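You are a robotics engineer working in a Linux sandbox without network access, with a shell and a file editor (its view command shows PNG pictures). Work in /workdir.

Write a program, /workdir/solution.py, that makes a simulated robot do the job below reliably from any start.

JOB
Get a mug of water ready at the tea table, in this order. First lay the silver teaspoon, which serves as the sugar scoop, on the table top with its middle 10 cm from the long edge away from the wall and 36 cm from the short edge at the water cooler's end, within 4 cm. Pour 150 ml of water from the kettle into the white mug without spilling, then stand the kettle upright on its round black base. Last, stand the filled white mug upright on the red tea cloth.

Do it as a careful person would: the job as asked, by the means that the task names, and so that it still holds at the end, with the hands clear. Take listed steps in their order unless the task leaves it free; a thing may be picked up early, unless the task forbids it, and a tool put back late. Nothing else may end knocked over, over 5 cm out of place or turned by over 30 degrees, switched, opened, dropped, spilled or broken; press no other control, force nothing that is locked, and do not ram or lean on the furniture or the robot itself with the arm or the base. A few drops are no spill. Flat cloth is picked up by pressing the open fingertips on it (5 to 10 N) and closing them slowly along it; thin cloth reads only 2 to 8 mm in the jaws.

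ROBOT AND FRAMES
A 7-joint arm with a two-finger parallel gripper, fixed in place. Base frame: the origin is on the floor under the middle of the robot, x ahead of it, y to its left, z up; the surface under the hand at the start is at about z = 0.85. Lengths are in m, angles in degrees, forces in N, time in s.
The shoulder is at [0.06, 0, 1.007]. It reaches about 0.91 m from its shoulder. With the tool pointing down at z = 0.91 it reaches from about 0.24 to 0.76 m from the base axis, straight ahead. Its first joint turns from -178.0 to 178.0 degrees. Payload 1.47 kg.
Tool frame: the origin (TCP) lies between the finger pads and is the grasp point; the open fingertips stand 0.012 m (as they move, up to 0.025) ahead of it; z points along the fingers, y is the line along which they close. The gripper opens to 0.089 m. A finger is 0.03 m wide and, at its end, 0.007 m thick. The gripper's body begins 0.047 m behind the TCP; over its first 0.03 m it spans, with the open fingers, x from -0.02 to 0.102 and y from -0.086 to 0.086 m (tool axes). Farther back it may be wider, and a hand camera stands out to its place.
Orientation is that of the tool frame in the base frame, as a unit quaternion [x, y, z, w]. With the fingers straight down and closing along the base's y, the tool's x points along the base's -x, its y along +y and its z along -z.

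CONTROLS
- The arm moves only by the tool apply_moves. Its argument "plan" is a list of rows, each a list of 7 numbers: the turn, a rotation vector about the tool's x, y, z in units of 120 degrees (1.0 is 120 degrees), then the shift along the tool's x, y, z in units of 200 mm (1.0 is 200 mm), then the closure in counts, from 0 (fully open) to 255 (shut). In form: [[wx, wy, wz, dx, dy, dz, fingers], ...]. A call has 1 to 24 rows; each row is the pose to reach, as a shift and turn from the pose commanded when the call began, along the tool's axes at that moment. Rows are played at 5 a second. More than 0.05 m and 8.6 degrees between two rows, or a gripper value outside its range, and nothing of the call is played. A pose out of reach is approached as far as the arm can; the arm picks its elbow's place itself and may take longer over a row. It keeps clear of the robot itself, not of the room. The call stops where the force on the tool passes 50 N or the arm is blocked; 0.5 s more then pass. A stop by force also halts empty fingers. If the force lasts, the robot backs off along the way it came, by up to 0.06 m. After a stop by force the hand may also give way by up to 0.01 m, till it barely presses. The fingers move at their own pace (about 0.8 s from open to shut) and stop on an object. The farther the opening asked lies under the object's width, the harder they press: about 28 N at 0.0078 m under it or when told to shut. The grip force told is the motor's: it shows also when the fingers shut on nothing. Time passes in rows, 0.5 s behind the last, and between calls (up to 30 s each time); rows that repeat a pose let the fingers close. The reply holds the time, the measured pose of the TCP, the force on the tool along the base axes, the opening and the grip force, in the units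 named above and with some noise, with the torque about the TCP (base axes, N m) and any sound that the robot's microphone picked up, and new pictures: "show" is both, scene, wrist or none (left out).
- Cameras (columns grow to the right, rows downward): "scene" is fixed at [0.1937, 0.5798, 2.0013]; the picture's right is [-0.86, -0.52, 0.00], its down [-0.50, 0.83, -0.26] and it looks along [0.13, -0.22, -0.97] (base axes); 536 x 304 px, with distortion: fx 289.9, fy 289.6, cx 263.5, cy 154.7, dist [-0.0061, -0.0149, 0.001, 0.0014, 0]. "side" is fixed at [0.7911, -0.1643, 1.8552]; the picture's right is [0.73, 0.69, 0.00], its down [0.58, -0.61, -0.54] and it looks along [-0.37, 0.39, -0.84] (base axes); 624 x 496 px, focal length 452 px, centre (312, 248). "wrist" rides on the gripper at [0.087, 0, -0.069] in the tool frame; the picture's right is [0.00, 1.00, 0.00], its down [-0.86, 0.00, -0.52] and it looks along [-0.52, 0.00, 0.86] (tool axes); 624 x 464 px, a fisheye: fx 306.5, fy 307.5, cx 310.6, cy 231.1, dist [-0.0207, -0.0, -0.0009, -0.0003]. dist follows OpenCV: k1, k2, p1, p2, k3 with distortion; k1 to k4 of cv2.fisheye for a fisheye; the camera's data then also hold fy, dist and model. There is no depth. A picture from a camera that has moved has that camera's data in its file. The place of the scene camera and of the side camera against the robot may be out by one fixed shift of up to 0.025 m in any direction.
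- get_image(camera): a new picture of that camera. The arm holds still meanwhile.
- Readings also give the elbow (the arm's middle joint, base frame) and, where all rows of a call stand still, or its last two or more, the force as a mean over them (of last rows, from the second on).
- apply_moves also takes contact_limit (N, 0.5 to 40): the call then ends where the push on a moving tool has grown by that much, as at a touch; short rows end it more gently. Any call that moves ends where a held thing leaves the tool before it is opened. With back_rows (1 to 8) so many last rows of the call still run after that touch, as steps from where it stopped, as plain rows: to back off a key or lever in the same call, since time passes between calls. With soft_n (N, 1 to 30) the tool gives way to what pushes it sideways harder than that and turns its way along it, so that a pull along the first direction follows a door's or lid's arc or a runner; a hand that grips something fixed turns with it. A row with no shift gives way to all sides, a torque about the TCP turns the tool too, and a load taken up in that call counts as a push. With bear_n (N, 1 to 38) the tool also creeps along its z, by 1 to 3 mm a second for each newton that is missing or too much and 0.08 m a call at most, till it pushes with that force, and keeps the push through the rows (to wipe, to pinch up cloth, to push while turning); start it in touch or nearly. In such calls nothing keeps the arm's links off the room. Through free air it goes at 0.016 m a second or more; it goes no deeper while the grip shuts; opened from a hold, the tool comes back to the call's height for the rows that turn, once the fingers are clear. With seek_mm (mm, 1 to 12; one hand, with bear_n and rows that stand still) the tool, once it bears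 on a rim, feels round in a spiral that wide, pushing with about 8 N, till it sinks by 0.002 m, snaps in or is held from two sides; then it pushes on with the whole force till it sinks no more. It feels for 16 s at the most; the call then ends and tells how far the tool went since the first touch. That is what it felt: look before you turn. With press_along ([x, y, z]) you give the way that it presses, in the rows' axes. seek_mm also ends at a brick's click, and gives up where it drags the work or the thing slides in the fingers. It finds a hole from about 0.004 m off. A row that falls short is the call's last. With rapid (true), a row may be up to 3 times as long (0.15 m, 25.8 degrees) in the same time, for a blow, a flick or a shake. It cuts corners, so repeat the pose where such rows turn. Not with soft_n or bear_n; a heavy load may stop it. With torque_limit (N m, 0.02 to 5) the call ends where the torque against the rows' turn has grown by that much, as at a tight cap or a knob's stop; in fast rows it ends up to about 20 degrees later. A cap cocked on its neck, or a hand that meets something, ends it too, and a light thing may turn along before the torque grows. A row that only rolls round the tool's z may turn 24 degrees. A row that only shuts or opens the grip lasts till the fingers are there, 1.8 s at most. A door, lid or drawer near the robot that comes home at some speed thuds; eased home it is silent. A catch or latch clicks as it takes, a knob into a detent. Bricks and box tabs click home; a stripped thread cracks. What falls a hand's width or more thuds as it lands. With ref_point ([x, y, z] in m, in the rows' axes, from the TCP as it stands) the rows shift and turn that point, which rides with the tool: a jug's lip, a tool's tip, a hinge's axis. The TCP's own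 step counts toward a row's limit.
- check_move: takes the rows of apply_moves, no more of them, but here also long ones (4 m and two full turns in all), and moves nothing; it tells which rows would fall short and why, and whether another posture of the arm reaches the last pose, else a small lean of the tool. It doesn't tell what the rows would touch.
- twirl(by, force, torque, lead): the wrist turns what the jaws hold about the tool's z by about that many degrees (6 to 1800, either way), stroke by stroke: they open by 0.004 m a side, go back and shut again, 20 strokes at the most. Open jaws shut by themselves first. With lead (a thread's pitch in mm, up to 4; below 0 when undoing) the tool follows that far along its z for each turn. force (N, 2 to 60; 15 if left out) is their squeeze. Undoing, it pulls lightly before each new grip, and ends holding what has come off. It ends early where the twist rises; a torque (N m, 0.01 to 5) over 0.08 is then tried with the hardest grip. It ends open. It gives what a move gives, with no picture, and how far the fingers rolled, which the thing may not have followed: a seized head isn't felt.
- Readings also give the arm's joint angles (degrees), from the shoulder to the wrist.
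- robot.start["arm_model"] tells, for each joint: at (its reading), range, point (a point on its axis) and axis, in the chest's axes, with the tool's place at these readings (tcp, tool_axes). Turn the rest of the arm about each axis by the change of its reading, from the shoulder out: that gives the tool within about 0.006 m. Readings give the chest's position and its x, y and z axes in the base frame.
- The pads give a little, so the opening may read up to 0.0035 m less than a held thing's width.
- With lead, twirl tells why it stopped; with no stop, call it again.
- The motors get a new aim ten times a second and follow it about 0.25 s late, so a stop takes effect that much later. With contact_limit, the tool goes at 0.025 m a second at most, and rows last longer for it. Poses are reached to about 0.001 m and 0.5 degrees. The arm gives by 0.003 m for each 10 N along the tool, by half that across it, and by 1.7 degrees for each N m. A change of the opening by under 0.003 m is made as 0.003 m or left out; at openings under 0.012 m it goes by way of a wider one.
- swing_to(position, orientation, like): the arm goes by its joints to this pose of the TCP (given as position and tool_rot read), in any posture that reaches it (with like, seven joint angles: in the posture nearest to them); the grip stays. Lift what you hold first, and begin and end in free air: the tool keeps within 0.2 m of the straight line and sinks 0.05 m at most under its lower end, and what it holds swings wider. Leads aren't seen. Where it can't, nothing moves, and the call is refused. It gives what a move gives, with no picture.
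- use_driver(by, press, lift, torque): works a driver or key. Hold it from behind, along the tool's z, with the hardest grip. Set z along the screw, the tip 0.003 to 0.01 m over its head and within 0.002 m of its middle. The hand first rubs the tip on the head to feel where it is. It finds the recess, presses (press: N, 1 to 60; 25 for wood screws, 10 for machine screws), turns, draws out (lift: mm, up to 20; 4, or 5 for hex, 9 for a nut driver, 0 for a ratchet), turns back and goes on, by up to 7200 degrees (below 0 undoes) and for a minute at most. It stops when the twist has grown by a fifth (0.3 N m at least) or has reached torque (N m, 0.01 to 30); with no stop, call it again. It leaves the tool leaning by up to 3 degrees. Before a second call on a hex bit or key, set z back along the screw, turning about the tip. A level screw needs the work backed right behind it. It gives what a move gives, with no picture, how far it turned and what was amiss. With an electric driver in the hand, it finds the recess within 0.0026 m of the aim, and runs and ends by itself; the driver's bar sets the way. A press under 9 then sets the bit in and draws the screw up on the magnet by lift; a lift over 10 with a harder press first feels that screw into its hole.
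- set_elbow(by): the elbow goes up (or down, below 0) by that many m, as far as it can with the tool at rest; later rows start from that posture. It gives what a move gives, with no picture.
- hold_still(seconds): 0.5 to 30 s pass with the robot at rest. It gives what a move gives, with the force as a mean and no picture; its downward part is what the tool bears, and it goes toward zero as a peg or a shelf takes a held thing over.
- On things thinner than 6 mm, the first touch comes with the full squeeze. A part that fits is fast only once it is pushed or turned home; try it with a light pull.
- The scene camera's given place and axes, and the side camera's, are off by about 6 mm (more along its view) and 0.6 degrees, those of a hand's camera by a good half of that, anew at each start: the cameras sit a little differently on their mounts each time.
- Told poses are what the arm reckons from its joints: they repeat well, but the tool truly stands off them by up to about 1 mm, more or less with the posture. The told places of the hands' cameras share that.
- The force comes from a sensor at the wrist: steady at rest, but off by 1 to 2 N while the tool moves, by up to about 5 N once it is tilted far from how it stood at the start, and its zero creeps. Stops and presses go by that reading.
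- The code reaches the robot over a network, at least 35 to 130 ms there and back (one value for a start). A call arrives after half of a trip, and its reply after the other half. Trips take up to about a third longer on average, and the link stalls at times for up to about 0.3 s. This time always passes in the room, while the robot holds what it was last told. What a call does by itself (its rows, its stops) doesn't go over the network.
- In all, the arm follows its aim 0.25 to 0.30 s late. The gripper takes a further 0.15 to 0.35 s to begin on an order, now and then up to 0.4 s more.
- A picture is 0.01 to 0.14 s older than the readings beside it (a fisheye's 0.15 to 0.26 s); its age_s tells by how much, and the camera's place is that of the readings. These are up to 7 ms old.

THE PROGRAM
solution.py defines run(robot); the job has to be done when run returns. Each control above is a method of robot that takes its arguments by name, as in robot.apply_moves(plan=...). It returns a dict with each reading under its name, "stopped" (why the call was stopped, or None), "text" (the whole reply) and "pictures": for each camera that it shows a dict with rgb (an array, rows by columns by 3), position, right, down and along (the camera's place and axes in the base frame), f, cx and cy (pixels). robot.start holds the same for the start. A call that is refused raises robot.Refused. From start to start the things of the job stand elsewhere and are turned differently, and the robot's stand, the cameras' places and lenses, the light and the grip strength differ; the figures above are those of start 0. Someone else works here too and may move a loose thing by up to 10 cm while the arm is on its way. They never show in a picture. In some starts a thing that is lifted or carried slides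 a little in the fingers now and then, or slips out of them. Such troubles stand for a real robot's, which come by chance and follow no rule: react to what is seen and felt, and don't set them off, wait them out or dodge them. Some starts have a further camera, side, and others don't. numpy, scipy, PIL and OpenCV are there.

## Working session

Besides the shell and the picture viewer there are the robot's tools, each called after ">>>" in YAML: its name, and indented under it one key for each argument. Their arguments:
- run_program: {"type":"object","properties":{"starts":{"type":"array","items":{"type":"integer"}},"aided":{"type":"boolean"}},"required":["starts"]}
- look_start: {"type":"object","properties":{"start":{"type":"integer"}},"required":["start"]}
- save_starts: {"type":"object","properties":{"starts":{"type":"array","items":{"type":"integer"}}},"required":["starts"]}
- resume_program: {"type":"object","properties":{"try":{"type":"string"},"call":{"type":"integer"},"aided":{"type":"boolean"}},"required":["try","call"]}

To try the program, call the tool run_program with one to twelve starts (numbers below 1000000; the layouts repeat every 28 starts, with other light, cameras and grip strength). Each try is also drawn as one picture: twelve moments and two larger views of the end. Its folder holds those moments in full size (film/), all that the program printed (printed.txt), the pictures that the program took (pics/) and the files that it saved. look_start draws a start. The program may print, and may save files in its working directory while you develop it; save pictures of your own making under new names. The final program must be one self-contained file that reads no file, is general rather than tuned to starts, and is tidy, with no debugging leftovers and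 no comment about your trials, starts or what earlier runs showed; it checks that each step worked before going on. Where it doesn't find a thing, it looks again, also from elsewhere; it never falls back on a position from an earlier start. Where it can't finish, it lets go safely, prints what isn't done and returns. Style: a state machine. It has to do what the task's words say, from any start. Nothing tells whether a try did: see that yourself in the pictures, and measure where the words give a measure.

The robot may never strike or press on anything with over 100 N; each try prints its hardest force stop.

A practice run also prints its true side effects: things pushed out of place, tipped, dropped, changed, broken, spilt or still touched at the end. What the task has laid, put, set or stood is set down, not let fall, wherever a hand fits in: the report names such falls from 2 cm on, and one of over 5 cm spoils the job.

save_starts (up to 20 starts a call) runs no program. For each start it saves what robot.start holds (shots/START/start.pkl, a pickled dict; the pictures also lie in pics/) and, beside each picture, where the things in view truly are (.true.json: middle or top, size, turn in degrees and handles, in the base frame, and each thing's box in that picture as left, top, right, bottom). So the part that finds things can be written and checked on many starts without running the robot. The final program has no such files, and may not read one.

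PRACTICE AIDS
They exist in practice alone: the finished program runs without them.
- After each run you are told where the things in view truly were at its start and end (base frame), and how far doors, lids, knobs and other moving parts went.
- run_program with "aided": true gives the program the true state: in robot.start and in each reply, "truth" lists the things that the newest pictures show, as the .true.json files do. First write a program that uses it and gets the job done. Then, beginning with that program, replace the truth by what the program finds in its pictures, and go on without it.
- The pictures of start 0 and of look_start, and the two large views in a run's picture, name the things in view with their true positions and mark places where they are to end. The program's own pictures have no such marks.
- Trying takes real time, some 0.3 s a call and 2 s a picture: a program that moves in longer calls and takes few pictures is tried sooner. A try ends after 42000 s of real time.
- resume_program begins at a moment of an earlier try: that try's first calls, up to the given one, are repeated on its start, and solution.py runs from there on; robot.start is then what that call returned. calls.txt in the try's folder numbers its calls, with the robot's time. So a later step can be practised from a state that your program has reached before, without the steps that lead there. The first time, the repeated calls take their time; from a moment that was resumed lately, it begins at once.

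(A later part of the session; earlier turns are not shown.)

```bash
cd /workdir; cat src/a_head.py src/w_world.py src/b_a_views.py src/b_b_shapes.py
```

```text
"""Get a mug of water ready at the tea table.

A state machine lays the teaspoon down, pours 150 ml from the kettle into the white mug, stands
the kettle on its base and stands the mug on the tea cloth.

Things are found by fitting their outlines in the hand camera's pictures. Moves are chosen from
candidates that are checked for reach and for clearance. The kettle is too heavy for a plain pinch
of its handle, so it is taken from the side, with one finger through the loop. The water is
metered by weight and then checked by its level in the mug.

Units are m, rad, N and s. Points are in the robot's base frame unless said otherwise.
"""
import contextlib
import copy
import itertools
import time
from collections import Counter, namedtuple
from enum import Enum, auto

import cv2
import numpy as np
from scipy.interpolate import PchipInterpolator
from scipy.ndimage import map_coordinates
from scipy.spatial.transform import Rotation, Slerp

DEG = np.pi / 180
UP = np.array([0.0, 0.0, 1.0])

# The job.
SPOON_FROM_FRONT, SPOON_FROM_COOLER = 0.10, 0.36
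WATER_ML = 150.0
ML_PER_N = 1000 / 9.81

# The furniture, in the table's frame: x away from the cooler, y toward the wall.
TABLE_Z = 0.85
TABLE_HALF = np.array([0.46, 0.225])
WALL_Y, BOARD_Y, BOARD_Z = 0.244, 0.230, 0.27
COOLER_X, COOLER_Y = -0.50, -0.10

# The things, each in its own frame: the origin under its middle, x toward its handle or bowl.
MUG_R, MUG_INNER_R, MUG_H = 0.040, 0.036, 0.0953
MUG_BORE_R, MUG_FLOOR = 0.035, 0.0052
JAR_R, JAR_H = 0.054, 0.175
BASE_R, BASE_H, BASE_SEAT = 0.089, 0.0245, 0.016
KETTLE_R, FOOT_H, LID_R, LID_H = 0.0775, 0.019, 0.058, 0.199
CONE_R, CONE_TAPER = 0.0802, 0.11
HANDLE_R, COLLAR_R, COLLAR_AT = 0.0114, 0.0105, np.array([0.0574, 0, 0.179])
HANDLE_KNOTS = np.array([(x, 0, z) for x, z in (
    (0.066, 0.1792), (0.092, 0.1811), (0.1022, 0.179), (0.1133, 0.170), (0.118, 0.157),
    (0.1206, 0.121), (0.123, 0.077), (0.1173, 0.057), (0.1057, 0.0476), (0.089, 0.043))])
BAR = np.array([-np.sin(3 * DEG), 0, np.cos(3 * DEG)])
LIP, KETTLE_MIDDLE = np.array([-0.082, 0.0, 0.196]), np.array([0, 0, 0.07])
SPOON_BOWL, SPOON_SAG = np.array([0.0485, 0, 0]), 0.004
CLOTH_AREA = 0.038

# The robot's own column, with a margin, and the mast on its stand.
COLUMN_R, MAST_R, MAST_AT = 0.14, 0.012, np.array([-0.10, 0.16])

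# The hand, in the tool's frame.
FULL_OPENING, FINGER_WIDTH = 0.089, 0.030
CAMERA_AT = np.array([0.087, 0.0, -0.069])
CAMERA_TILT = 31.1 * DEG


class Setback(Exception):
    """A step did not work out."""


# ---------------------------------------------------------------------------------------------
# Geometry
# ---------------------------------------------------------------------------------------------

def unit(v):
    v = np.asarray(v, float)
    return v / (np.linalg.norm(v, axis=-1, keepdims=True) + 1e-12)


def wrap(angle):
    return (angle + np.pi) % (2 * np.pi) - np.pi


def heading(angle):
    """Level unit vectors at these azimuths."""
    return np.stack([np.cos(angle), np.sin(angle), np.zeros_like(angle)], -1)


def ring(radius, z, count):
    return radius * heading(np.arange(count) * 2 * np.pi / count) + z * UP


def turn(vector):
    return Rotation.from_rotvec(vector).as_matrix()


def turn_of(matrix):
    return Rotation.from_matrix(matrix).as_rotvec()


def axes(z, x):
    """The orientation with this z axis and its x axis as near to x as can be."""
    z = unit(z)
    x = unit(np.asarray(x, float) - np.dot(x, z) * z)
    return np.column_stack([x, np.cross(z, x), z])


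class Pose:
    """A place p and an orientation R. With @ it acts on another pose or on points."""

    def __init__(self, p=(0, 0, 0), R=None):
        self.p = np.array(p, float)
        self.R = np.eye(3) if R is None else np.array(R, float)

    @classmethod
    def upright(cls, x, y, yaw=0.0, z=TABLE_Z):
        return cls([x, y, z], turn(UP * yaw))

    def __matmul__(self, other):
        if isinstance(other, Pose):
            return Pose(self.p + self.R @ other.p, self.R @ other.R)
        return np.asarray(other, float) @ self.R.T + self.p

    def inverse(self):
        return Pose(-self.R.T @ self.p, self.R.T)

    def shifted(self, by):
        return Pose(self.p + by, self.R)

    def backed(self, by):
        return self.shifted(-by * self.R[:, 2])

    def at_height(self, z):
        return Pose([self.p[0], self.p[1], z], self.R)

    @property
    def yaw(self):
        return np.arctan2(self.R[1, 0], self.R[0, 0])

    @property
    def tilt(self):
        return np.arccos(np.clip(self.R[2, 2], -1, 1))


def apart(a, b):
    """The level distance between two poses."""
    return np.linalg.norm(a.p[:2] - b.p[:2])


def fingertip(opening):
    """How far the fingertips stand ahead of the TCP."""
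    return 0.025 - 0.013 * (opening / FULL_OPENING) ** 2


def twist(a, b):
    """The turn about the vertical from pose a to pose b."""
    q = Rotation.from_matrix(b.R @ a.R.T).as_quat()
    return wrap(2 * np.arctan2(q[2], q[3]))


def between(a, b, steps, spin=None):
    """Poses on the straight way from a to b, without a, turning by spin about the vertical."""
    spin = twist(a, b) if spin is None else spin
    part = np.arange(1, steps + 1)[:, None] / steps
    rest = turn_of(turn(-UP * spin) @ b.R @ a.R.T)
    turns = turn(part * spin * UP) @ turn(part * rest) @ a.R
    return [Pose(p, R) for p, R in zip(a.p + part * (b.p - a.p), turns)]


class World:
    """Where the things are, as last seen. others holds (pose, is a mug) for the bystanders."""

    def __init__(self):
        self.table = self.spoon = self.mug = self.kettle = self.base = self.cloth = None
        self.others = []

    def inside_edge(self, points):
        """How far inside the table's edges these points lie."""
        return np.min(TABLE_HALF - np.abs(self.table.inverse() @ points)[..., :2], -1)

    @property
    def spoon_goal(self):
        return self.table @ [SPOON_FROM_COOLER - TABLE_HALF[0], SPOON_FROM_FRONT - TABLE_HALF[1], 0]

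    @property
    def spoon_on_mug(self):
        return self.spoon.p[2] > TABLE_Z + MUG_H / 2

    @property
    def complete(self):
        return all((self.table, self.spoon, self.mug, self.kettle, self.base, self.cloth))

    @property
    def seat(self):
        return self.base.p + BASE_SEAT * UP

    @property
    def spoon_laid(self):
        return self.complete and np.linalg.norm(self.spoon.p - self.spoon_goal) < 0.032

    @property
    def kettle_seated(self):
        return self.complete and apart(self.kettle, self.base) < 0.013

    @property
    def mug_on_cloth(self):
        return self.complete and apart(self.mug, self.cloth) < 0.048


# ---------------------------------------------------------------------------------------------
# Pictures, and the two ways of reading them: probing for colours and fitting outlines
# ---------------------------------------------------------------------------------------------

def ramp(value, low, high):
    return np.clip((value - low) / (high - low), 0, 1)


def blur(image, sigma):
    return cv2.GaussianBlur(image, (0, 0), sigma)


def read(image, pixels):
    """The image's values at these pixels, interpolated."""
    return map_coordinates(image, [pixels[..., 1], pixels[..., 0]], order=1, mode="nearest")


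def read_colours(rgb, pixels):
    return np.column_stack([read(rgb[..., channel], pixels) for channel in range(3)])


class View:
    """A picture with its camera."""

    def __init__(self, picture):
        u, _, v = np.linalg.svd(np.column_stack([picture[k] for k in ("right", "down", "along")]))
        self.pose = Pose(picture["position"], u @ v)
        self.focal = np.array([picture["f"], picture.get("fy", picture["f"])])
        self.centre = np.array([picture["cx"], picture["cy"]])
        self.fisheye = picture.get("model") == "fisheye"
        self.dist = picture.get("dist", np.zeros(5))
        self.rgb = blur(np.asarray(picture["rgb"], np.float32), 0.6)
        self.usable = np.zeros(self.rgb.shape[:2], np.uint8)
        self.usable[3:-3, 3:-3] = 1
        if self.fisheye:
            rows, columns = np.indices(self.usable.shape)
            self.usable[np.hypot(columns - self.centre[0], rows - self.centre[1]) > 312] = 0
        self.balance(np.percentile(self.rgb.mean(2), 80))

    def balance(self, table_colour):
        """Works out the cues, from colours scaled so that the table top reads as 1."""
        tone = self.rgb / np.float32(table_colour)
        red, green, blue = np.moveaxis(tone, 2, 0)
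        grey, top = tone.mean(2), tone.max(2) + 0.1
        brush = cv2.getStructuringElement(cv2.MORPH_ELLIPSE, (9, 9))
        streaks = sum(cv2.morphologyEx(grey, kind, brush)
                      for kind in (cv2.MORPH_TOPHAT, cv2.MORPH_BLACKHAT))
        warmth = np.minimum(green - blue, red - green) / top
        self.cues = {
            "grey": grey,
            "dark": ramp(top, 0.65, 0.45),
            "red": ramp((red - np.maximum(green, blue)) / top, 0.36, 0.5),
            "tan": ramp(warmth, 0.08, 0.16) * ramp(top, 0.85, 1.05),
            "vivid": ramp((np.maximum(green, blue) - red) / top, 0.25, 0.42),
            "white": ramp((blue - green) / top, 0.01, 0.05) * ramp(grey, 0.25, 0.45),
            "thin": ramp(blur(streaks, 1.2), 0.04, 0.22)}

    def remounted(self, correction):
        view = copy.copy(self)
        view.pose = self.pose @ correction
        return view

    def project(self, points):
        x, y, z = np.moveaxis((points - self.pose.p) @ self.pose.R, -1, 0)
        k = self.dist
        if self.fisheye:
            r = np.hypot(x, y) + 1e-9
            angle = np.arctan2(r, z)
            scale = angle * np.polyval([k[3], k[2], k[1], k[0], 1], np.minimum(angle, 1.4) ** 2) / r
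            flat = [x * scale, y * scale]
        else:
            x, y = x / np.maximum(z, 1e-3), y / np.maximum(z, 1e-3)
            r2 = np.minimum(x * x + y * y, 2)
            scale = np.polyval([k[4], k[1], k[0], 1], r2)
            flat = [x * scale + 2 * k[2] * x * y + k[3] * (r2 + 2 * x * x),
                    y * scale + 2 * k[3] * x * y + k[2] * (r2 + 2 * y * y)]
        return np.stack(flat, -1) * self.focal + self.centre

    def sees(self, pixels):
        limits = np.array(self.usable.shape[::-1]) - 1
        column, row = np.moveaxis(np.clip(pixels + 0.5, 0, limits).astype(int), -1, 0)
        return self.usable[row, column] > 0

    def contrast(self, inside, outside):
        """How much brighter each outside point is than its inside one, and if both are seen."""
        a, b = self.project(inside), self.project(outside)
        ratio = (read(self.cues["grey"], b) + 0.1) / (read(self.cues["grey"], a) + 0.1)
        return np.log(ratio), self.sees(a) & self.sees(b)

    def without(self, *bodies):
        """This view, less what these convex bodies cover. Each is given as points."""
        view = copy.copy(self)
        view.usable = self.usable.copy()
        for points in bodies:
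            hull = cv2.convexHull(np.clip(self.project(points), -5000, 5000).astype(np.int32))
            cv2.fillConvexPoly(view.usable, hull, 0)
        return view

    def within(self, body):
        view = copy.copy(self)
        view.usable = self.usable - self.without(body).usable
        return view

    def edges(self, pose, outline, reach):
        """Looks for the picture's edges within reach pixels of a thing's outline.

        Gives the outline's points in view, the normals there, the edges' places along these
        normals and how clear each edge is.
        """
        points, tangents, outward, signs = outline(pose.inverse() @ self.pose.p)
        pixels, ahead, out = (self.project(pose @ (points + 1e-4 * d))
                              for d in (0, tangents, outward))
        normals = unit((ahead - pixels) @ [[0, 1], [-1, 0]])
        normals *= np.sign(np.sum(normals * (out - pixels), 1))[:, None]
        seen = self.sees(pixels + 2 * normals) & self.sees(pixels - 2 * normals)
        points, pixels, normals, signs = points[seen], pixels[seen], normals[seen], signs[seen]
        offsets = np.arange(-reach - 1.5, reach + 1.6, 0.5)
        profiles = read(self.cues["grey"], pixels[:, None] + offsets[:, None] * normals[:, None])
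        rise = (profiles[:, 4:] - profiles[:, :-4]) / (profiles[:, 4:] + profiles[:, :-4] + 0.4)
        rise, offsets = np.where(signs[:, None], signs[:, None] * rise, np.abs(rise)), offsets[2:-2]
        peaks = (rise[:, 1:-1] >= rise[:, :-2]) & (rise[:, 1:-1] > rise[:, 2:])
        appeal = peaks * np.sqrt(np.maximum(rise[:, 1:-1], 0)) / (1 + (offsets[1:-1] / reach) ** 2)
        best, each = appeal.argmax(1) + 1, np.arange(len(points))
        before, peak, after = (rise[each, best + i] for i in (-1, 0, 1))
        fine = np.clip(0.25 * (after - before) / np.maximum(2 * peak - before - after, 1e-6), -1, 1)
        clarity = ramp(peak, 0.008, 0.04) * peaks.any(1)
        return points, normals, np.sum(pixels * normals, 1) + offsets[best] + fine, clarity


Guess = namedtuple("Guess", "views outline pose spread pivot least_points", defaults=(None, 20))
Sighting = namedtuple("Sighting", "pose share support", defaults=(0,))
FIXED, CHANCE_SHARE = np.zeros(6), 0.35


def nudge(x):
    return Pose(x[:3], turn(x[3:]))


def fit_together(guesses, reaches, camera_spread=FIXED):
    """Moves things, and the camera on its mount, till their outlines lie on the pictures' edges.

    A spread tells how far something may be off: three shifts and three turns, about its pivot
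    or else its origin. Gives a sighting for each thing, and the camera's correction. A sighting
    tells the share of the outline that is borne out, and by how many points that beats chance.
    """
    spreads = np.array([guess.spread for guess in guesses] + [camera_spread], float)
    free = spreads > 0

    def poses(x):
        steps = np.zeros_like(spreads)
        steps[free] = x * spreads[free]
        pivots = [guess.pivot or Pose() for guess in guesses]
        return [guess.pose @ pivot @ nudge(step) @ pivot.inverse()
                for guess, pivot, step in zip(guesses, pivots, steps)], nudge(steps[-1])

    def misses(x):
        things, camera = poses(x)
        return np.concatenate([
            np.sum(view.remounted(camera).project(things[i] @ points) * normals, 1) - places
            for i, view, (points, normals, places, _) in found])

    x = np.zeros(free.sum())
    for reach in reaches:
        things, camera = poses(x)
        found = [(i, view, view.remounted(camera).edges(things[i], guess.outline, reach))
                 for i, guess in enumerate(guesses) for view in guess.views]
        clarity = np.concatenate([edges[3] for _, _, edges in found])
        for _ in range(3):
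            miss = misses(x)
            slopes = np.array([(misses(x + 0.01 * step) - miss) / 0.01 for step in np.eye(len(x))])
            weighted = slopes * clarity / (1 + (3 * miss / reach) ** 2) ** 2
            stiffness = weighted @ slopes.T + 4 * np.eye(len(x))
            x = x - np.linalg.solve(stiffness, weighted @ miss + 4 * x)
    owner = np.concatenate([np.full(len(edges[3]), i) for i, _, edges in found])
    borne_out = (np.abs(misses(x)) < 1.5) & (clarity > 0.2)
    things, camera = poses(x)
    hits, counts = (np.bincount(owner, weights, len(guesses)) for weights in (borne_out, None))
    return [Sighting(pose, hit / max(count, guess.least_points), hit - CHANCE_SHARE * count)
            for guess, pose, hit, count in zip(guesses, things, hits, counts)], camera


def fit(guess, reaches):
    return fit_together([guess], reaches)[0][0]


def best_fit(views, outline, poses, spread, reaches, **options):
    """The sighting that is borne out best, of those that begin at these poses."""
    sightings = [fit(Guess(views, outline, pose, spread, **options), reaches) for pose in poses]
    return max(sightings, key=lambda sighting: sighting.support)


def probe(views, cue, points, least=0.4):
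    """The cue's mean over each set of points (sets, points, 3), for each view that shows it."""
    means = []
    for view in views:
        pixels = view.project(points)
        seen = view.sees(pixels)
        mean = np.sum(read(view.cues[cue], pixels) * seen, -1) / np.maximum(seen.sum(-1), 1)
        means.append(np.ma.masked_where(seen.mean(-1) < least, mean))
    return np.ma.array(means)


def spread_over(places, yaws, points):
    """The points of a thing for each of its places and yaws."""
    return places[:, None] + points @ turn(np.outer(yaws, UP)).transpose(0, 2, 1)


# ---------------------------------------------------------------------------------------------
# Outlines. Each gives, for an eye in the thing's frame, the points that the eye sees on it, the
# outline's way there, the way outward, and whether outside is brighter (1), darker (-1) or either.
# ---------------------------------------------------------------------------------------------

def joined(*parts):
    return tuple(np.concatenate(column) for column in zip(*parts))


def kept(part, keep):
    return tuple(column[keep] for column in part)


def line(start, end, outward, sign, count):
    return (np.linspace(start, end, count), np.tile(unit(np.subtract(end, start)), (count, 1)),
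            np.tile(outward, (count, 1)), np.full(count, sign))


def circle(radius, z, sign, count):
    outward = ring(1, 0, count)
    return radius * outward + z * UP, np.cross(UP, outward), outward, np.full(count, sign)


def fingers_outline(eye):
    lines = (((-0.014, 0.0444, -0.022), (-0.014, 0.0444, 0.006), (-1, -1, 0), 12),
             ((-0.010, 0.0444, 0.0096), (0.010, 0.0444, 0.0096), (0, -1, 1), 12),
             ((0.016, 0.0475, 0.0088), (0.016, 0.0505, 0.0088), (1, 0, 1), 6),
             ((0.016, 0.0512, 0.007), (0.016, 0.0512, -0.003), (0, 1, 0), 8),
             ((0.009, 0.0675, -0.0394), (0.009, 0.0745, -0.0467), (0, 1, 1), 8))
    return joined(*(line(*(np.array(a[:3]) * [1, side, 1]), 1, a[3])
                    for a in lines for side in (-1, 1)))


def table_outline(eye):
    corners = np.array([[-1, -1, 0], [1, -1, 0], [1, 1, 0], [-1, 1, 0]]) * [*TABLE_HALF, 0]
    sides = zip(corners, np.roll(corners, -1, 0), (40, 24, 20, 24))
    return joined(*(line(a + 0.03 * (b - a), b - 0.03 * (b - a), unit(a + b), -1, count)
                    for a, b, count in sides))


def base_outline(eye):
    rim, foot = circle(BASE_R, BASE_H, 1, 48), circle(BASE_R - 0.002, 0.001, 1, 48)
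    return joined(kept(rim, np.sum(rim[2] * (eye - rim[0]), 1) < 0),
                  kept(foot, np.sum(foot[2] * (eye - foot[0]), 1) > 0))


def mug_outline(eye):
    return joined(circle(MUG_INNER_R, MUG_H, 1, 32), circle(MUG_R, MUG_H, -1, 32))


def spoon_outline(eye):
    rim, _, outward, signs = circle(1, 0, 0, 32)
    bowl = (rim * [0.0215, 0.014, 0] + SPOON_BOWL + 0.013 * UP,
            unit(np.cross(UP, outward) * [0.0215, 0.014, 0]), outward, signs)
    return joined(bowl, *(line((-0.064, side * 0.0045, 0.006), (0.02, side * 0.002, 0.01),
                               (0, side, 0), 0, 10) for side in (-1, 1)))


def handle_line(count):
    """Points along the middle of the kettle's handle, and its way there."""
    lengths = np.r_[0, np.cumsum(np.linalg.norm(np.diff(HANDLE_KNOTS, axis=0), axis=1))]
    curve, at = PchipInterpolator(lengths, HANDLE_KNOTS), np.linspace(0, lengths[-1], count)
    return curve(at), unit(curve(at, 1))


def flanks(eye):
    """The two lines where the kettle's cone turns away from the eye."""
    radius = lambda z: CONE_R - CONE_TAPER * z
    aside = np.arccos(np.clip(radius(eye[2]) / np.hypot(*eye[:2]), -1, 1))
    return [line(*(radius(z) * outward + z * UP for z in (0.045, 0.18)), outward, 0, 14)
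            for outward in heading(np.arctan2(eye[1], eye[0]) + np.array([aside, -aside]))]


def behind_kettle(points, eye, handle):
    """Which points are hidden from the eye by the kettle's body, or by its handle's points."""
    rays, to_handle = unit(eye - points), handle[:, None] - points
    sight = points[:, None] + np.linspace(0.015, 0.2, 16)[:, None] * rays[:, None]
    radius = np.interp(sight[..., 2], [0, LID_H, LID_H + 0.008, LID_H + 0.014],
                       [KETTLE_R, LID_R - 0.002, 0.05, 0], right=0)
    along = np.sum(to_handle * rays, 2)
    crossed = (along > 0.01) & (np.sum(to_handle ** 2, 2) - along ** 2 < (0.9 * HANDLE_R) ** 2)
    return crossed.any(0) | np.any(np.hypot(sight[..., 0], sight[..., 1]) < radius, 1)


def kettle_outline(eye):
    middle, way = handle_line(36)
    across, signs = unit(np.cross(way, middle - eye)), np.ones(len(middle))
    handle = [(middle + side * HANDLE_R * across, way, side * across, signs) for side in (-1, 1)]
    _, way, outward, signs = (column[..., ::-1] for column in circle(1, 0, 1, 24))
    collar = (COLLAR_AT + COLLAR_R * outward, way, np.tile([-1, 0, 0], (24, 1)), signs)
    lid = circle(LID_R, LID_H, 1, 60)
    spout = [line((-0.073, side * 0.006, 0.198), (-0.05, side * 0.026, 0.198), (-1, side, 0), 1, 10)
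             for side in (-1, 1)]
    parts = joined(*handle, kept(collar, outward @ unit(eye - COLLAR_AT) > 0.4), *flanks(eye),
                   *spout, kept(lid, np.abs(lid[2][:, 0] - 0.1) < 0.85),
                   circle(KETTLE_R, FOOT_H, -1, 32))
    return kept(parts, ~behind_kettle(parts[0], eye, middle))
```

```bash
cd /workdir; cat src/b_c_find.py src/d_eyes.py
```

```text
# ---------------------------------------------------------------------------------------------
# Finding things: a coarse search by colour, then a fit of the outline at the likeliest places
# ---------------------------------------------------------------------------------------------

SLIDE = np.array([0.015, 0.015, 0, 0, 0, 0])
SLIDE_AND_TURN = SLIDE + [0, 0, 0, 0, 0, 10 * DEG]
IN_HAND = np.array([0.002, 0.004, 0.003, 6 * DEG, 1 * DEG, 6 * DEG])
MOUNT_SPREAD = np.array([0.004] * 3 + [0.4 * DEG] * 3)
ALL_YAWS = np.arange(0, 360, 5) * DEG


def grid(half_x, half_y, step):
    xs, ys = (step * np.arange(-(half // step), half // step + 1) for half in (half_x, half_y))
    return np.array(list(itertools.product(xs, ys, [0])))


def disc(radius, z):
    return np.vstack([ring(radius, z, 12), ring(radius / 2, z, 6), z * UP])


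def drum(radius, top_radius, height):
    return np.vstack([ring(radius, 0, 20), ring(top_radius, height, 20)])


def block(x0, x1, half_y, z0, z1):
    return np.array(list(itertools.product((x0, x1), (-half_y, half_y), (z0, z1))))


MUG_BODIES = [drum(MUG_R + 0.003, MUG_R + 0.003, MUG_H), block(0.03, 0.082, 0.011, 0.02, 0.09)]
KETTLE_BODIES = [drum(KETTLE_R + 0.003, LID_R + 0.005, LID_H + 0.01),
                 block(0.105, 0.137, 0.015, 0.035, 0.185), block(0.05, 0.12, 0.015, 0.165, 0.195)]
BASE_BODIES = [drum(BASE_R + 0.004, BASE_R + 0.004, BASE_H)]
JAR_BODIES = [drum(JAR_R + 0.008, JAR_R + 0.008, JAR_H)]


def peaks(scores, places, count, gap):
    """The indices of the highest scores whose places lie at least gap apart."""
    scores, found = np.ma.filled(scores, -1.0).copy(), []
    for _ in range(count):
        found.append(int(np.argmax(scores)))
        scores[np.linalg.norm(places - places[found[-1]], axis=1) < gap] = -2
    return found


def average(views, cue, points):
    return probe(views, cue, points[None]).mean(0).filled(0)[0]


def likely_places(views, cue, places, points, around, count):
    """The places where the cue is strongest on a thing's points, as against those round it."""
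    on, off = (probe(views, cue, places[:, None] + part) for part in (points, around))
    return places[peaks(on.mean(0) - off.mean(0) + 0.5 * on.min(0), places, count, 0.05)]


def likely_turns(views, cue, place, points, count):
    scores = probe(views, cue, spread_over(place[None], ALL_YAWS, points)).mean(0)
    likeliest = peaks(scores, heading(ALL_YAWS), count, 0.4)
    return [Pose(place, turn(UP * yaw)) for yaw in ALL_YAWS[likeliest]]


def likely_poses(views, outline, poses, margin, count):
    """Of poses that lie close together, those at which the outline has the most contrast."""
    scores = 0
    for view in views:
        eye = np.mean([pose.inverse() @ view.pose.p for pose in poses[::29]], 0)
        points, _, outward, signs = outline(eye)
        inside, outside = (np.array([pose @ (points + d * outward) for pose in poses])
                           for d in (-margin, margin))
        contrast, seen = view.contrast(inside, outside)
        contrast = np.where(signs, signs * contrast, np.abs(contrast))
        scores += np.sum(seen * (ramp(contrast, 0.05, 0.4) - 0.25), 1)
    return [poses[i] for i in np.argsort(-scores)[:count]]


def find_fingers(views):
    """Where the open fingers seem to be, in views that are given in the tool's frame."""
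    shifts = itertools.product(np.arange(-0.014, 0.0141, 0.0014), repeat=3)
    poses = likely_poses(views, fingers_outline, [Pose(shift) for shift in shifts], 0.0012, 8)
    return best_fit(views, fingers_outline, poses, MOUNT_SPREAD, (6, 3, 2), pivot=views[0].pose)


def find_table(views):
    """The table: a rectangle ahead of the robot that is brighter than what lies round it."""
    edge, _, outward, _ = (column[::2] for column in table_outline(None))
    poses, scores = [], []
    for yaw in np.arange(-120, 31, 3) * DEG:
        places = Pose.upright(0, 0, yaw) @ (grid(0.25, 0.15, 0.025) + [0, 0.58, 0])
        inside, outside = (spread_over(places, [yaw], edge + d * outward) for d in (-0.025, 0.025))
        score = 0
        for view in views:
            contrast, seen = view.contrast(inside, outside)
            score += np.mean(seen * ramp(-contrast, 0.05, 0.25), 1)
        poses.append(Pose(places[np.argmax(score)], turn(UP * yaw)))
        scores.append(score.max())
    return best_fit(views, table_outline, [poses[np.argmax(scores)]], 2 * SLIDE_AND_TURN,
                    (20, 12, 8, 4, 3))


def find_kettle(views, places, seats):
    """The kettle, by its dark lid and handle. It stands at one of the places or of the seats."""
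    spots = likely_places(views, "dark", places, disc(LID_R - 0.006, LID_H),
                          ring(LID_R + 0.015, LID_H, 12), 3)
    poses = [pose for spot in [*spots, *seats]
             for pose in likely_turns(views, "dark", spot, handle_line(24)[0], 3)]
    spread = SLIDE_AND_TURN + [0, 0, 0.006, 0, 0, 0]
    rough = best_fit(views, kettle_outline, poses, spread, (12, 6, 3)).pose
    return best_fit(views, kettle_outline, [Pose(rough.p, turn(UP * yaw)) for yaw in ALL_YAWS],
                    spread / 2, (6, 3, 2))


def find_held_kettle(view, tool, taken, slant):
    """The kettle in the hand, slid and swung from the grip taken, with its bar at this slant."""
    steps = 1.4 * IN_HAND * np.random.default_rng(0).standard_normal((6000, 6))
    grips = turn(steps[:, 3:]) @ taken.R
    grips = grips @ turn(np.outer(np.arcsin(grips[:, :, 1] @ BAR) - slant, UP))
    poses = [tool @ Pose(p, R).inverse() for p, R in zip(taken.p + steps[:, :3], grips)]
    return best_fit([view], kettle_outline, likely_poses([view], kettle_outline, poses, 0.002, 24),
                    IN_HAND, (12, 6, 3, 2), pivot=Pose(taken.p), least_points=60)


def find_base(views, places):
    spots = likely_places(views, "dark", places, disc(BASE_R - 0.006, BASE_SEAT),
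                          ring(BASE_R + 0.015, 0, 12), 2)
    return best_fit(views, base_outline, map(Pose, spots), SLIDE, (10, 5, 2))


def find_mugs(views, places):
    """What may be mugs, by their rims: a list of (its sighting, whether it is white)."""
    rim, inside = ring(MUG_R - 0.002, MUG_H, 16), ring(MUG_R - 0.016, MUG_H, 8)
    wall = np.vstack([ring(MUG_R - 0.006, z, 10) for z in (0.01, 0.04)])
    handle = np.array([(0.055, 0, 0.082), (0.066, 0, 0.075), (0.072, 0, 0.06), (0.066, 0, 0.04)])
    mugs = []
    for spot in likely_places(views, "thin", places, rim, inside, 6):
        pose, share, _ = best_fit(views, mug_outline, [Pose(spot)], SLIDE, (6, 3, 2))
        white = average(views, "vivid", pose @ wall) < 0.25
        (pose,) = likely_turns(views, "white" if white else "vivid", pose.p, handle, 1)
        mugs.append((Sighting(pose, share), white))
    return mugs


def find_jar(views, places):
    """The sugar jar, by its wooden lid."""
    lid = disc(JAR_R - 0.008, JAR_H)
    (spot,) = likely_places(views, "tan", places, lid, ring(JAR_R + 0.008, JAR_H, 16), 1)
    return Sighting(Pose(spot), average(views, "tan", spot + lid))


def find_cloth(views, table):
    """The middle of the red patch on the table, and how much of a cloth it makes."""
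    cells = grid(*TABLE_HALF, 0.005)
    red = probe(views, "red", (table @ cells)[:, None]).max(0).filled(0) > 0.5
    if red.sum() < 3:
        return Sighting(table, 0.0)
    (x, y), _, _ = cv2.minAreaRect(np.float32(cells[red, :2]))
    return Sighting(table @ Pose([x, y, 0]), red.sum() * 0.005 ** 2 / CLOTH_AREA)


def fit_spoon(views, places, pivot):
    """The spoon, by its glints. The point pivot of its own frame is at one of the places."""
    stem = np.linspace([-0.066, 0, 0.006], [0.02, 0, 0.01], 10)
    bowl = SPOON_BOWL + ring(1, 0.012, 8) * [0.015, 0.009, 1]
    turns = np.repeat(turn(np.outer(np.arange(0, 360, 4) * DEG, UP)), len(places), 0)
    middles = np.tile(places, (len(turns) // len(places), 1)) - turns @ pivot
    scores = sum(probe(views, "thin", middles[:, None] + part @ turns.transpose(0, 2, 1)).mean(0)
                 for part in (stem, bowl))
    likeliest = peaks(scores, np.hstack([middles, 0.05 * turns[:, 0]]), 4, 0.008)
    pose, share, _ = best_fit(views, spoon_outline, [Pose(middles[i], turns[i]) for i in likeliest],
                              SLIDE_AND_TURN / 2, (4, 3, 2), least_points=70)
    glint = min(average(views, "thin", pose @ part) for part in (stem, bowl))
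    return Sighting(pose, share * ramp(glint, 0.1, 0.3))


def find_spoon(views, places, table, mug, laid_at):
    """The spoon, across the mug's rim or on the table. Most likely it is where it was laid."""
    sightings = [fit_spoon(views, mug @ grid(0.02, 0.02, 0.004) + (MUG_H - SPOON_SAG) * UP, 0 * UP)]
    top = table @ grid(*(TABLE_HALF - 0.014), 0.021)
    views = [view.within(top).without(*(mug @ body for body in MUG_BODIES)) for view in views]
    if laid_at:
        sightings.append(fit_spoon(views, laid_at.p + grid(0.016, 0.016, 0.004), 0 * UP))
        if sightings[-1].share > 0.7:
            return sightings[-1]
    for spot in likely_places(views, "thin", places, disc(0.012, 0.012), ring(0.035, 0, 12), 3):
        sightings.append(fit_spoon(views, spot + grid(0.012, 0.012, 0.004), SPOON_BOWL))
    return max(sightings, key=lambda sighting: sighting.share)


# ---------------------------------------------------------------------------------------------
# The eyes
# ---------------------------------------------------------------------------------------------

LEAST_SHARE, LEAST_NEAR_SHARE, LEAST_HELD_SHARE = 0.55, 0.25, 0.3
LEAST_SCENE_SHARE = {"mug": 0.58, "base": 0.76}
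SCENE_SPREAD = np.array([0.015] * 3 + [0.7 * DEG] * 3)
HAND_TOP_ROW = 405
OUTLINES = {"table": table_outline, "kettle": kettle_outline, "base": base_outline,
            "mug": mug_outline, "spoon": spoon_outline}

Shot = namedtuple("Shot", "picture tool opening")


def finger_bodies(opening):
    """The fingers and their links as convex bodies in the tool's frame."""
    profiles = (((-0.001, -0.001), (0.009, -0.001), (0.014, -0.045), (-0.001, -0.05)),
                ((0, -0.042), (0.02, -0.04), (0.044, -0.062), (0.03, -0.085), (-0.008, -0.085)))
    return [np.array([(x, side * (opening / 2 + y), fingertip(opening) + z)
                      for x in (-0.017, 0.02) for y, z in profile])
            for profile in profiles for side in (-1, 1)]


def arm_bodies(joints, tool):
    """The arm as convex bodies, from the points of its joints."""
    ball = 0.075 * np.vstack([np.eye(3), -np.eye(3), unit(block(-1, 1, 1, -1, 1))])
    chain = [*joints[[0, 3, 4, 5]], tool @ [0, 0, -0.2], tool @ [0.03, 0, -0.05]]
    return [np.vstack([a + ball, b + ball]) for a, b in zip(chain, chain[1:])]


class Eyes:
    """Keeps the world up to date from the cameras' pictures."""

    def __init__(self, arm, kinematics, world):
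        self.arm, self.kin, self.world = arm, kinematics, world
        self.mount, self.scene_mount, self.fingers, self.doubted = Pose(), None, None, {}
        self.first_shot = Shot(arm.robot.start["pictures"]["wrist"], arm.pose, arm.width)

    def shoot(self):
        return Shot(self.arm.picture("wrist"), self.arm.pose, self.arm.width)

    def view_of(self, shot):
        fingers = [shot.tool @ body for body in finger_bodies(shot.opening)]
        view = View(shot.picture).remounted(self.mount).without(*fingers)
        view.usable[HAND_TOP_ROW:] = 0
        return view

    def look(self):
        return self.view_of(self.shoot())

    def find_mount(self, shots):
        """Finds how the hand camera truly sits, from where the open fingers show in its shots."""
        camera = self.first_shot.tool.inverse() @ View(self.first_shot.picture).pose
        views = [View(shot.picture) for shot in (self.first_shot, *shots)]
        for view in views:
            view.pose = camera
        self.mount = (find_fingers(views).pose @ camera).inverse() @ camera
        self.fingers = Guess([view.remounted(self.mount) for view in views[-2:]], fingers_outline,
                             Pose(), FIXED)

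    def find_table(self, shots):
        """Finds the table in the hand camera's shots or, with none yet, roughly by the scene's."""
        views = [self.view_of(shot) for shot in shots] or [View(self.arm.picture("scene"))]
        self.world.table = find_table([self.view_of(self.first_shot)] + views).pose

    def find_things(self, shots):
        """Finds all that stands on the table. Gives the names of the things that it misses."""
        world, views = self.world, [self.view_of(shot) for shot in shots]
        places = world.table @ grid(*(TABLE_HALF - 0.025), 0.007)
        for view in views:
            pixels = view.project(places)
            view.balance(np.median(read_colours(view.rgb, pixels[view.sees(pixels)]), 0))
        found, others, unmasked = {}, [], views

        def note(sighting, bodies=()):
            nonlocal views
            if sighting.share < LEAST_SHARE:
                return None
            views = [view.without(*(sighting.pose @ body for body in bodies)) for view in views]
            return sighting.pose

        found["cloth"] = note(find_cloth(views, world.table))
        seats = [world.seat] if world.base else []
        kettle = note(find_kettle(views, places[::2], seats), KETTLE_BODIES)
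        base = find_base(views, places[::2])
        base_is_bare = kettle and base.share > 0.7 and apart(base.pose, kettle) > BASE_R + LID_R
        if kettle and kettle.p[2] > TABLE_Z + BASE_SEAT / 2 and not base_is_bare:
            kettle = kettle.at_height(TABLE_Z + BASE_SEAT)
            base = Sighting(Pose(kettle.at_height(TABLE_Z).p), 1)
            if world.base and apart(world.base, kettle) < 0.04:
                base = Sighting(world.base, 1)
        elif kettle:
            kettle = kettle.at_height(TABLE_Z)
        found.update(kettle=kettle, base=note(base, BASE_BODIES))
        others.append((note(find_jar(views, places[::2]), JAR_BODIES), False))
        mugs = find_mugs(views, places)
        others += [(note(mug, MUG_BODIES), True) for mug, white in mugs if not white]
        whites = [mug for mug, white in mugs if white and mug.share >= LEAST_SHARE]
        found["mug"] = max(whites, key=lambda mug: mug.share).pose if whites else None
        laid_at = world.spoon if world.spoon and not world.spoon_on_mug else None
        found["spoon"] = found["mug"] and note(
            find_spoon(views, places, world.table, found["mug"], laid_at))
        others = [(pose, is_mug) for pose, is_mug in others if pose]
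        world.others = others + [old for old in world.others
                                 if all(apart(old[0], pose) > 0.11 for pose, _ in others)]
        vars(world).update({name: pose for name, pose in found.items() if pose})
        if self.scene_mount is None and world.complete:
            self.calibrate(unmasked)
        return {name for name, pose in found.items() if not pose}

    def guesses(self, views, spread):
        """All things with outlines, where they are thought to be."""
        world = self.world
        hidden = [view.without(world.kettle @ KETTLE_BODIES[0]) for view in views]
        return [Guess(views if name == "kettle" else hidden, outline, getattr(world, name),
                      spread * [1, 1, 1, 1, 1, name not in ("base", "mug")])
                for name, outline in OUTLINES.items()]

    def calibrate(self, views):
        """Finds how both cameras truly sit, from the things seen from several sides."""
        guesses = self.guesses(views, SLIDE_AND_TURN) + [self.fingers]
        sightings, correction = fit_together(guesses, (8, 5, 3, 2, 2), MOUNT_SPREAD)
        self.mount = self.mount @ correction
        vars(self.world).update({name: seen.pose for name, seen in zip(OUTLINES, sightings)})
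        guesses = self.guesses([View(self.arm.picture("scene"))], FIXED)[:3]
        self.scene_mount = fit_together(guesses, (14, 8, 4, 2), SCENE_SPREAD)[1]

    def sight(self, name, view, reaches):
        """A thing's sighting, near where it is thought to be."""
        spread = SLIDE_AND_TURN / 3 * [1, 1, 1, 1, 1, name not in ("base", "mug")]
        poses = [getattr(self.world, name).shifted(by) for by in (0 * UP, *ring(0.003, 0, 3))]
        return best_fit([view], OUTLINES[name], poses, spread, reaches)

    def bears_out(self, name, sighting, least_share):
        """Whether a thing is still at its place. A place is doubted once: then a survey decides."""
        place = getattr(self.world, name)
        if sighting.share > least_share and apart(sighting.pose, place) < 0.012:
            return True
        doubted, self.doubted[name] = self.doubted.get(name), place
        return doubted is not None and apart(doubted, place) < 0.006

    def look_closely(self, name):
        """Betters a thing's place from a hand's length away. False if it is no longer there."""
        sighting = self.sight(name, self.look(), (14, 7, 3, 2))
        if not self.bears_out(name, sighting, LEAST_SHARE):
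            return False
        if sighting.share > LEAST_SHARE:
            setattr(self.world, name, sighting.pose)
        return True

    def between_fingers(self, name):
        """Whether the thing is still there, now that the fingers are round it."""
        return self.bears_out(name, self.sight(name, self.look(), (20, 10, 5, 3)), LEAST_NEAR_SHARE)

    def water_in_mug(self):
        """The water in ml, by its bluish edge on the mug's far inner wall. 0 if none is seen."""
        view, mug = self.look(), self.world.mug
        x, y, _ = mug.p - view.pose.p
        wall = mug.p + MUG_BORE_R * heading(np.arctan2(y, x) + np.arange(-80, 81, 4) * DEG)
        levels = np.arange(0.012, MUG_H - 0.008, 0.00025)
        red, green, blue = (read(channel, view.project(wall + levels[:, None, None] * UP)) + 4
                            for channel in np.moveaxis(view.rgb, 2, 0))
        blueness = np.log((green + blue) / red).mean(1)
        fall = blueness[:-12] - blueness[12:]
        level = levels[np.argmax(fall) + 6]
        return 1e6 * np.pi * MUG_BORE_R ** 2 * (level - MUG_FLOOR) if fall.max() > 0.024 else 0

    def seen_from_above(self, name, kettle):
        """Whether a thing is still there, as far as the scene camera sees past arm and kettle."""
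        joints = self.kin.forward(self.arm.posture[None])[2][0]
        view = View(self.arm.picture("scene")).remounted(self.scene_mount).without(
            *arm_bodies(joints, self.arm.pose), *(kettle @ body for body in KETTLE_BODIES))
        place = getattr(self.world, name)
        outline = place @ OUTLINES[name](place.inverse() @ view.pose.p)[0]
        if view.sees(view.project(outline)).mean() < 0.6:
            return True
        return self.bears_out(name, self.sight(name, view, (4, 2)), LEAST_SCENE_SHARE[name])

    def kettle_grip(self, taken):
        """How the kettle hangs in the hand now, given the grip with which it was taken.

        Its weight slants the handle's bar between the fingers, by as much as their opening tells.
        """
        tool, width = self.arm.pose, self.arm.width
        lever = np.cross(KETTLE_MIDDLE - taken.p, -UP @ tool.R @ taken.R.T)[1]
        diagonal = np.hypot(width, FINGER_WIDTH)
        slant = max(np.arccos(2 * HANDLE_R / diagonal) - np.arctan2(FINGER_WIDTH, width), 0)
        seen = find_held_kettle(self.look(), tool, taken, np.sign(lever * taken.R[0, 1]) * slant)
        if seen.share < LEAST_HELD_SHARE:
            raise Setback("the kettle is not seen in the hand")
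        return seen.pose.inverse() @ tool
```

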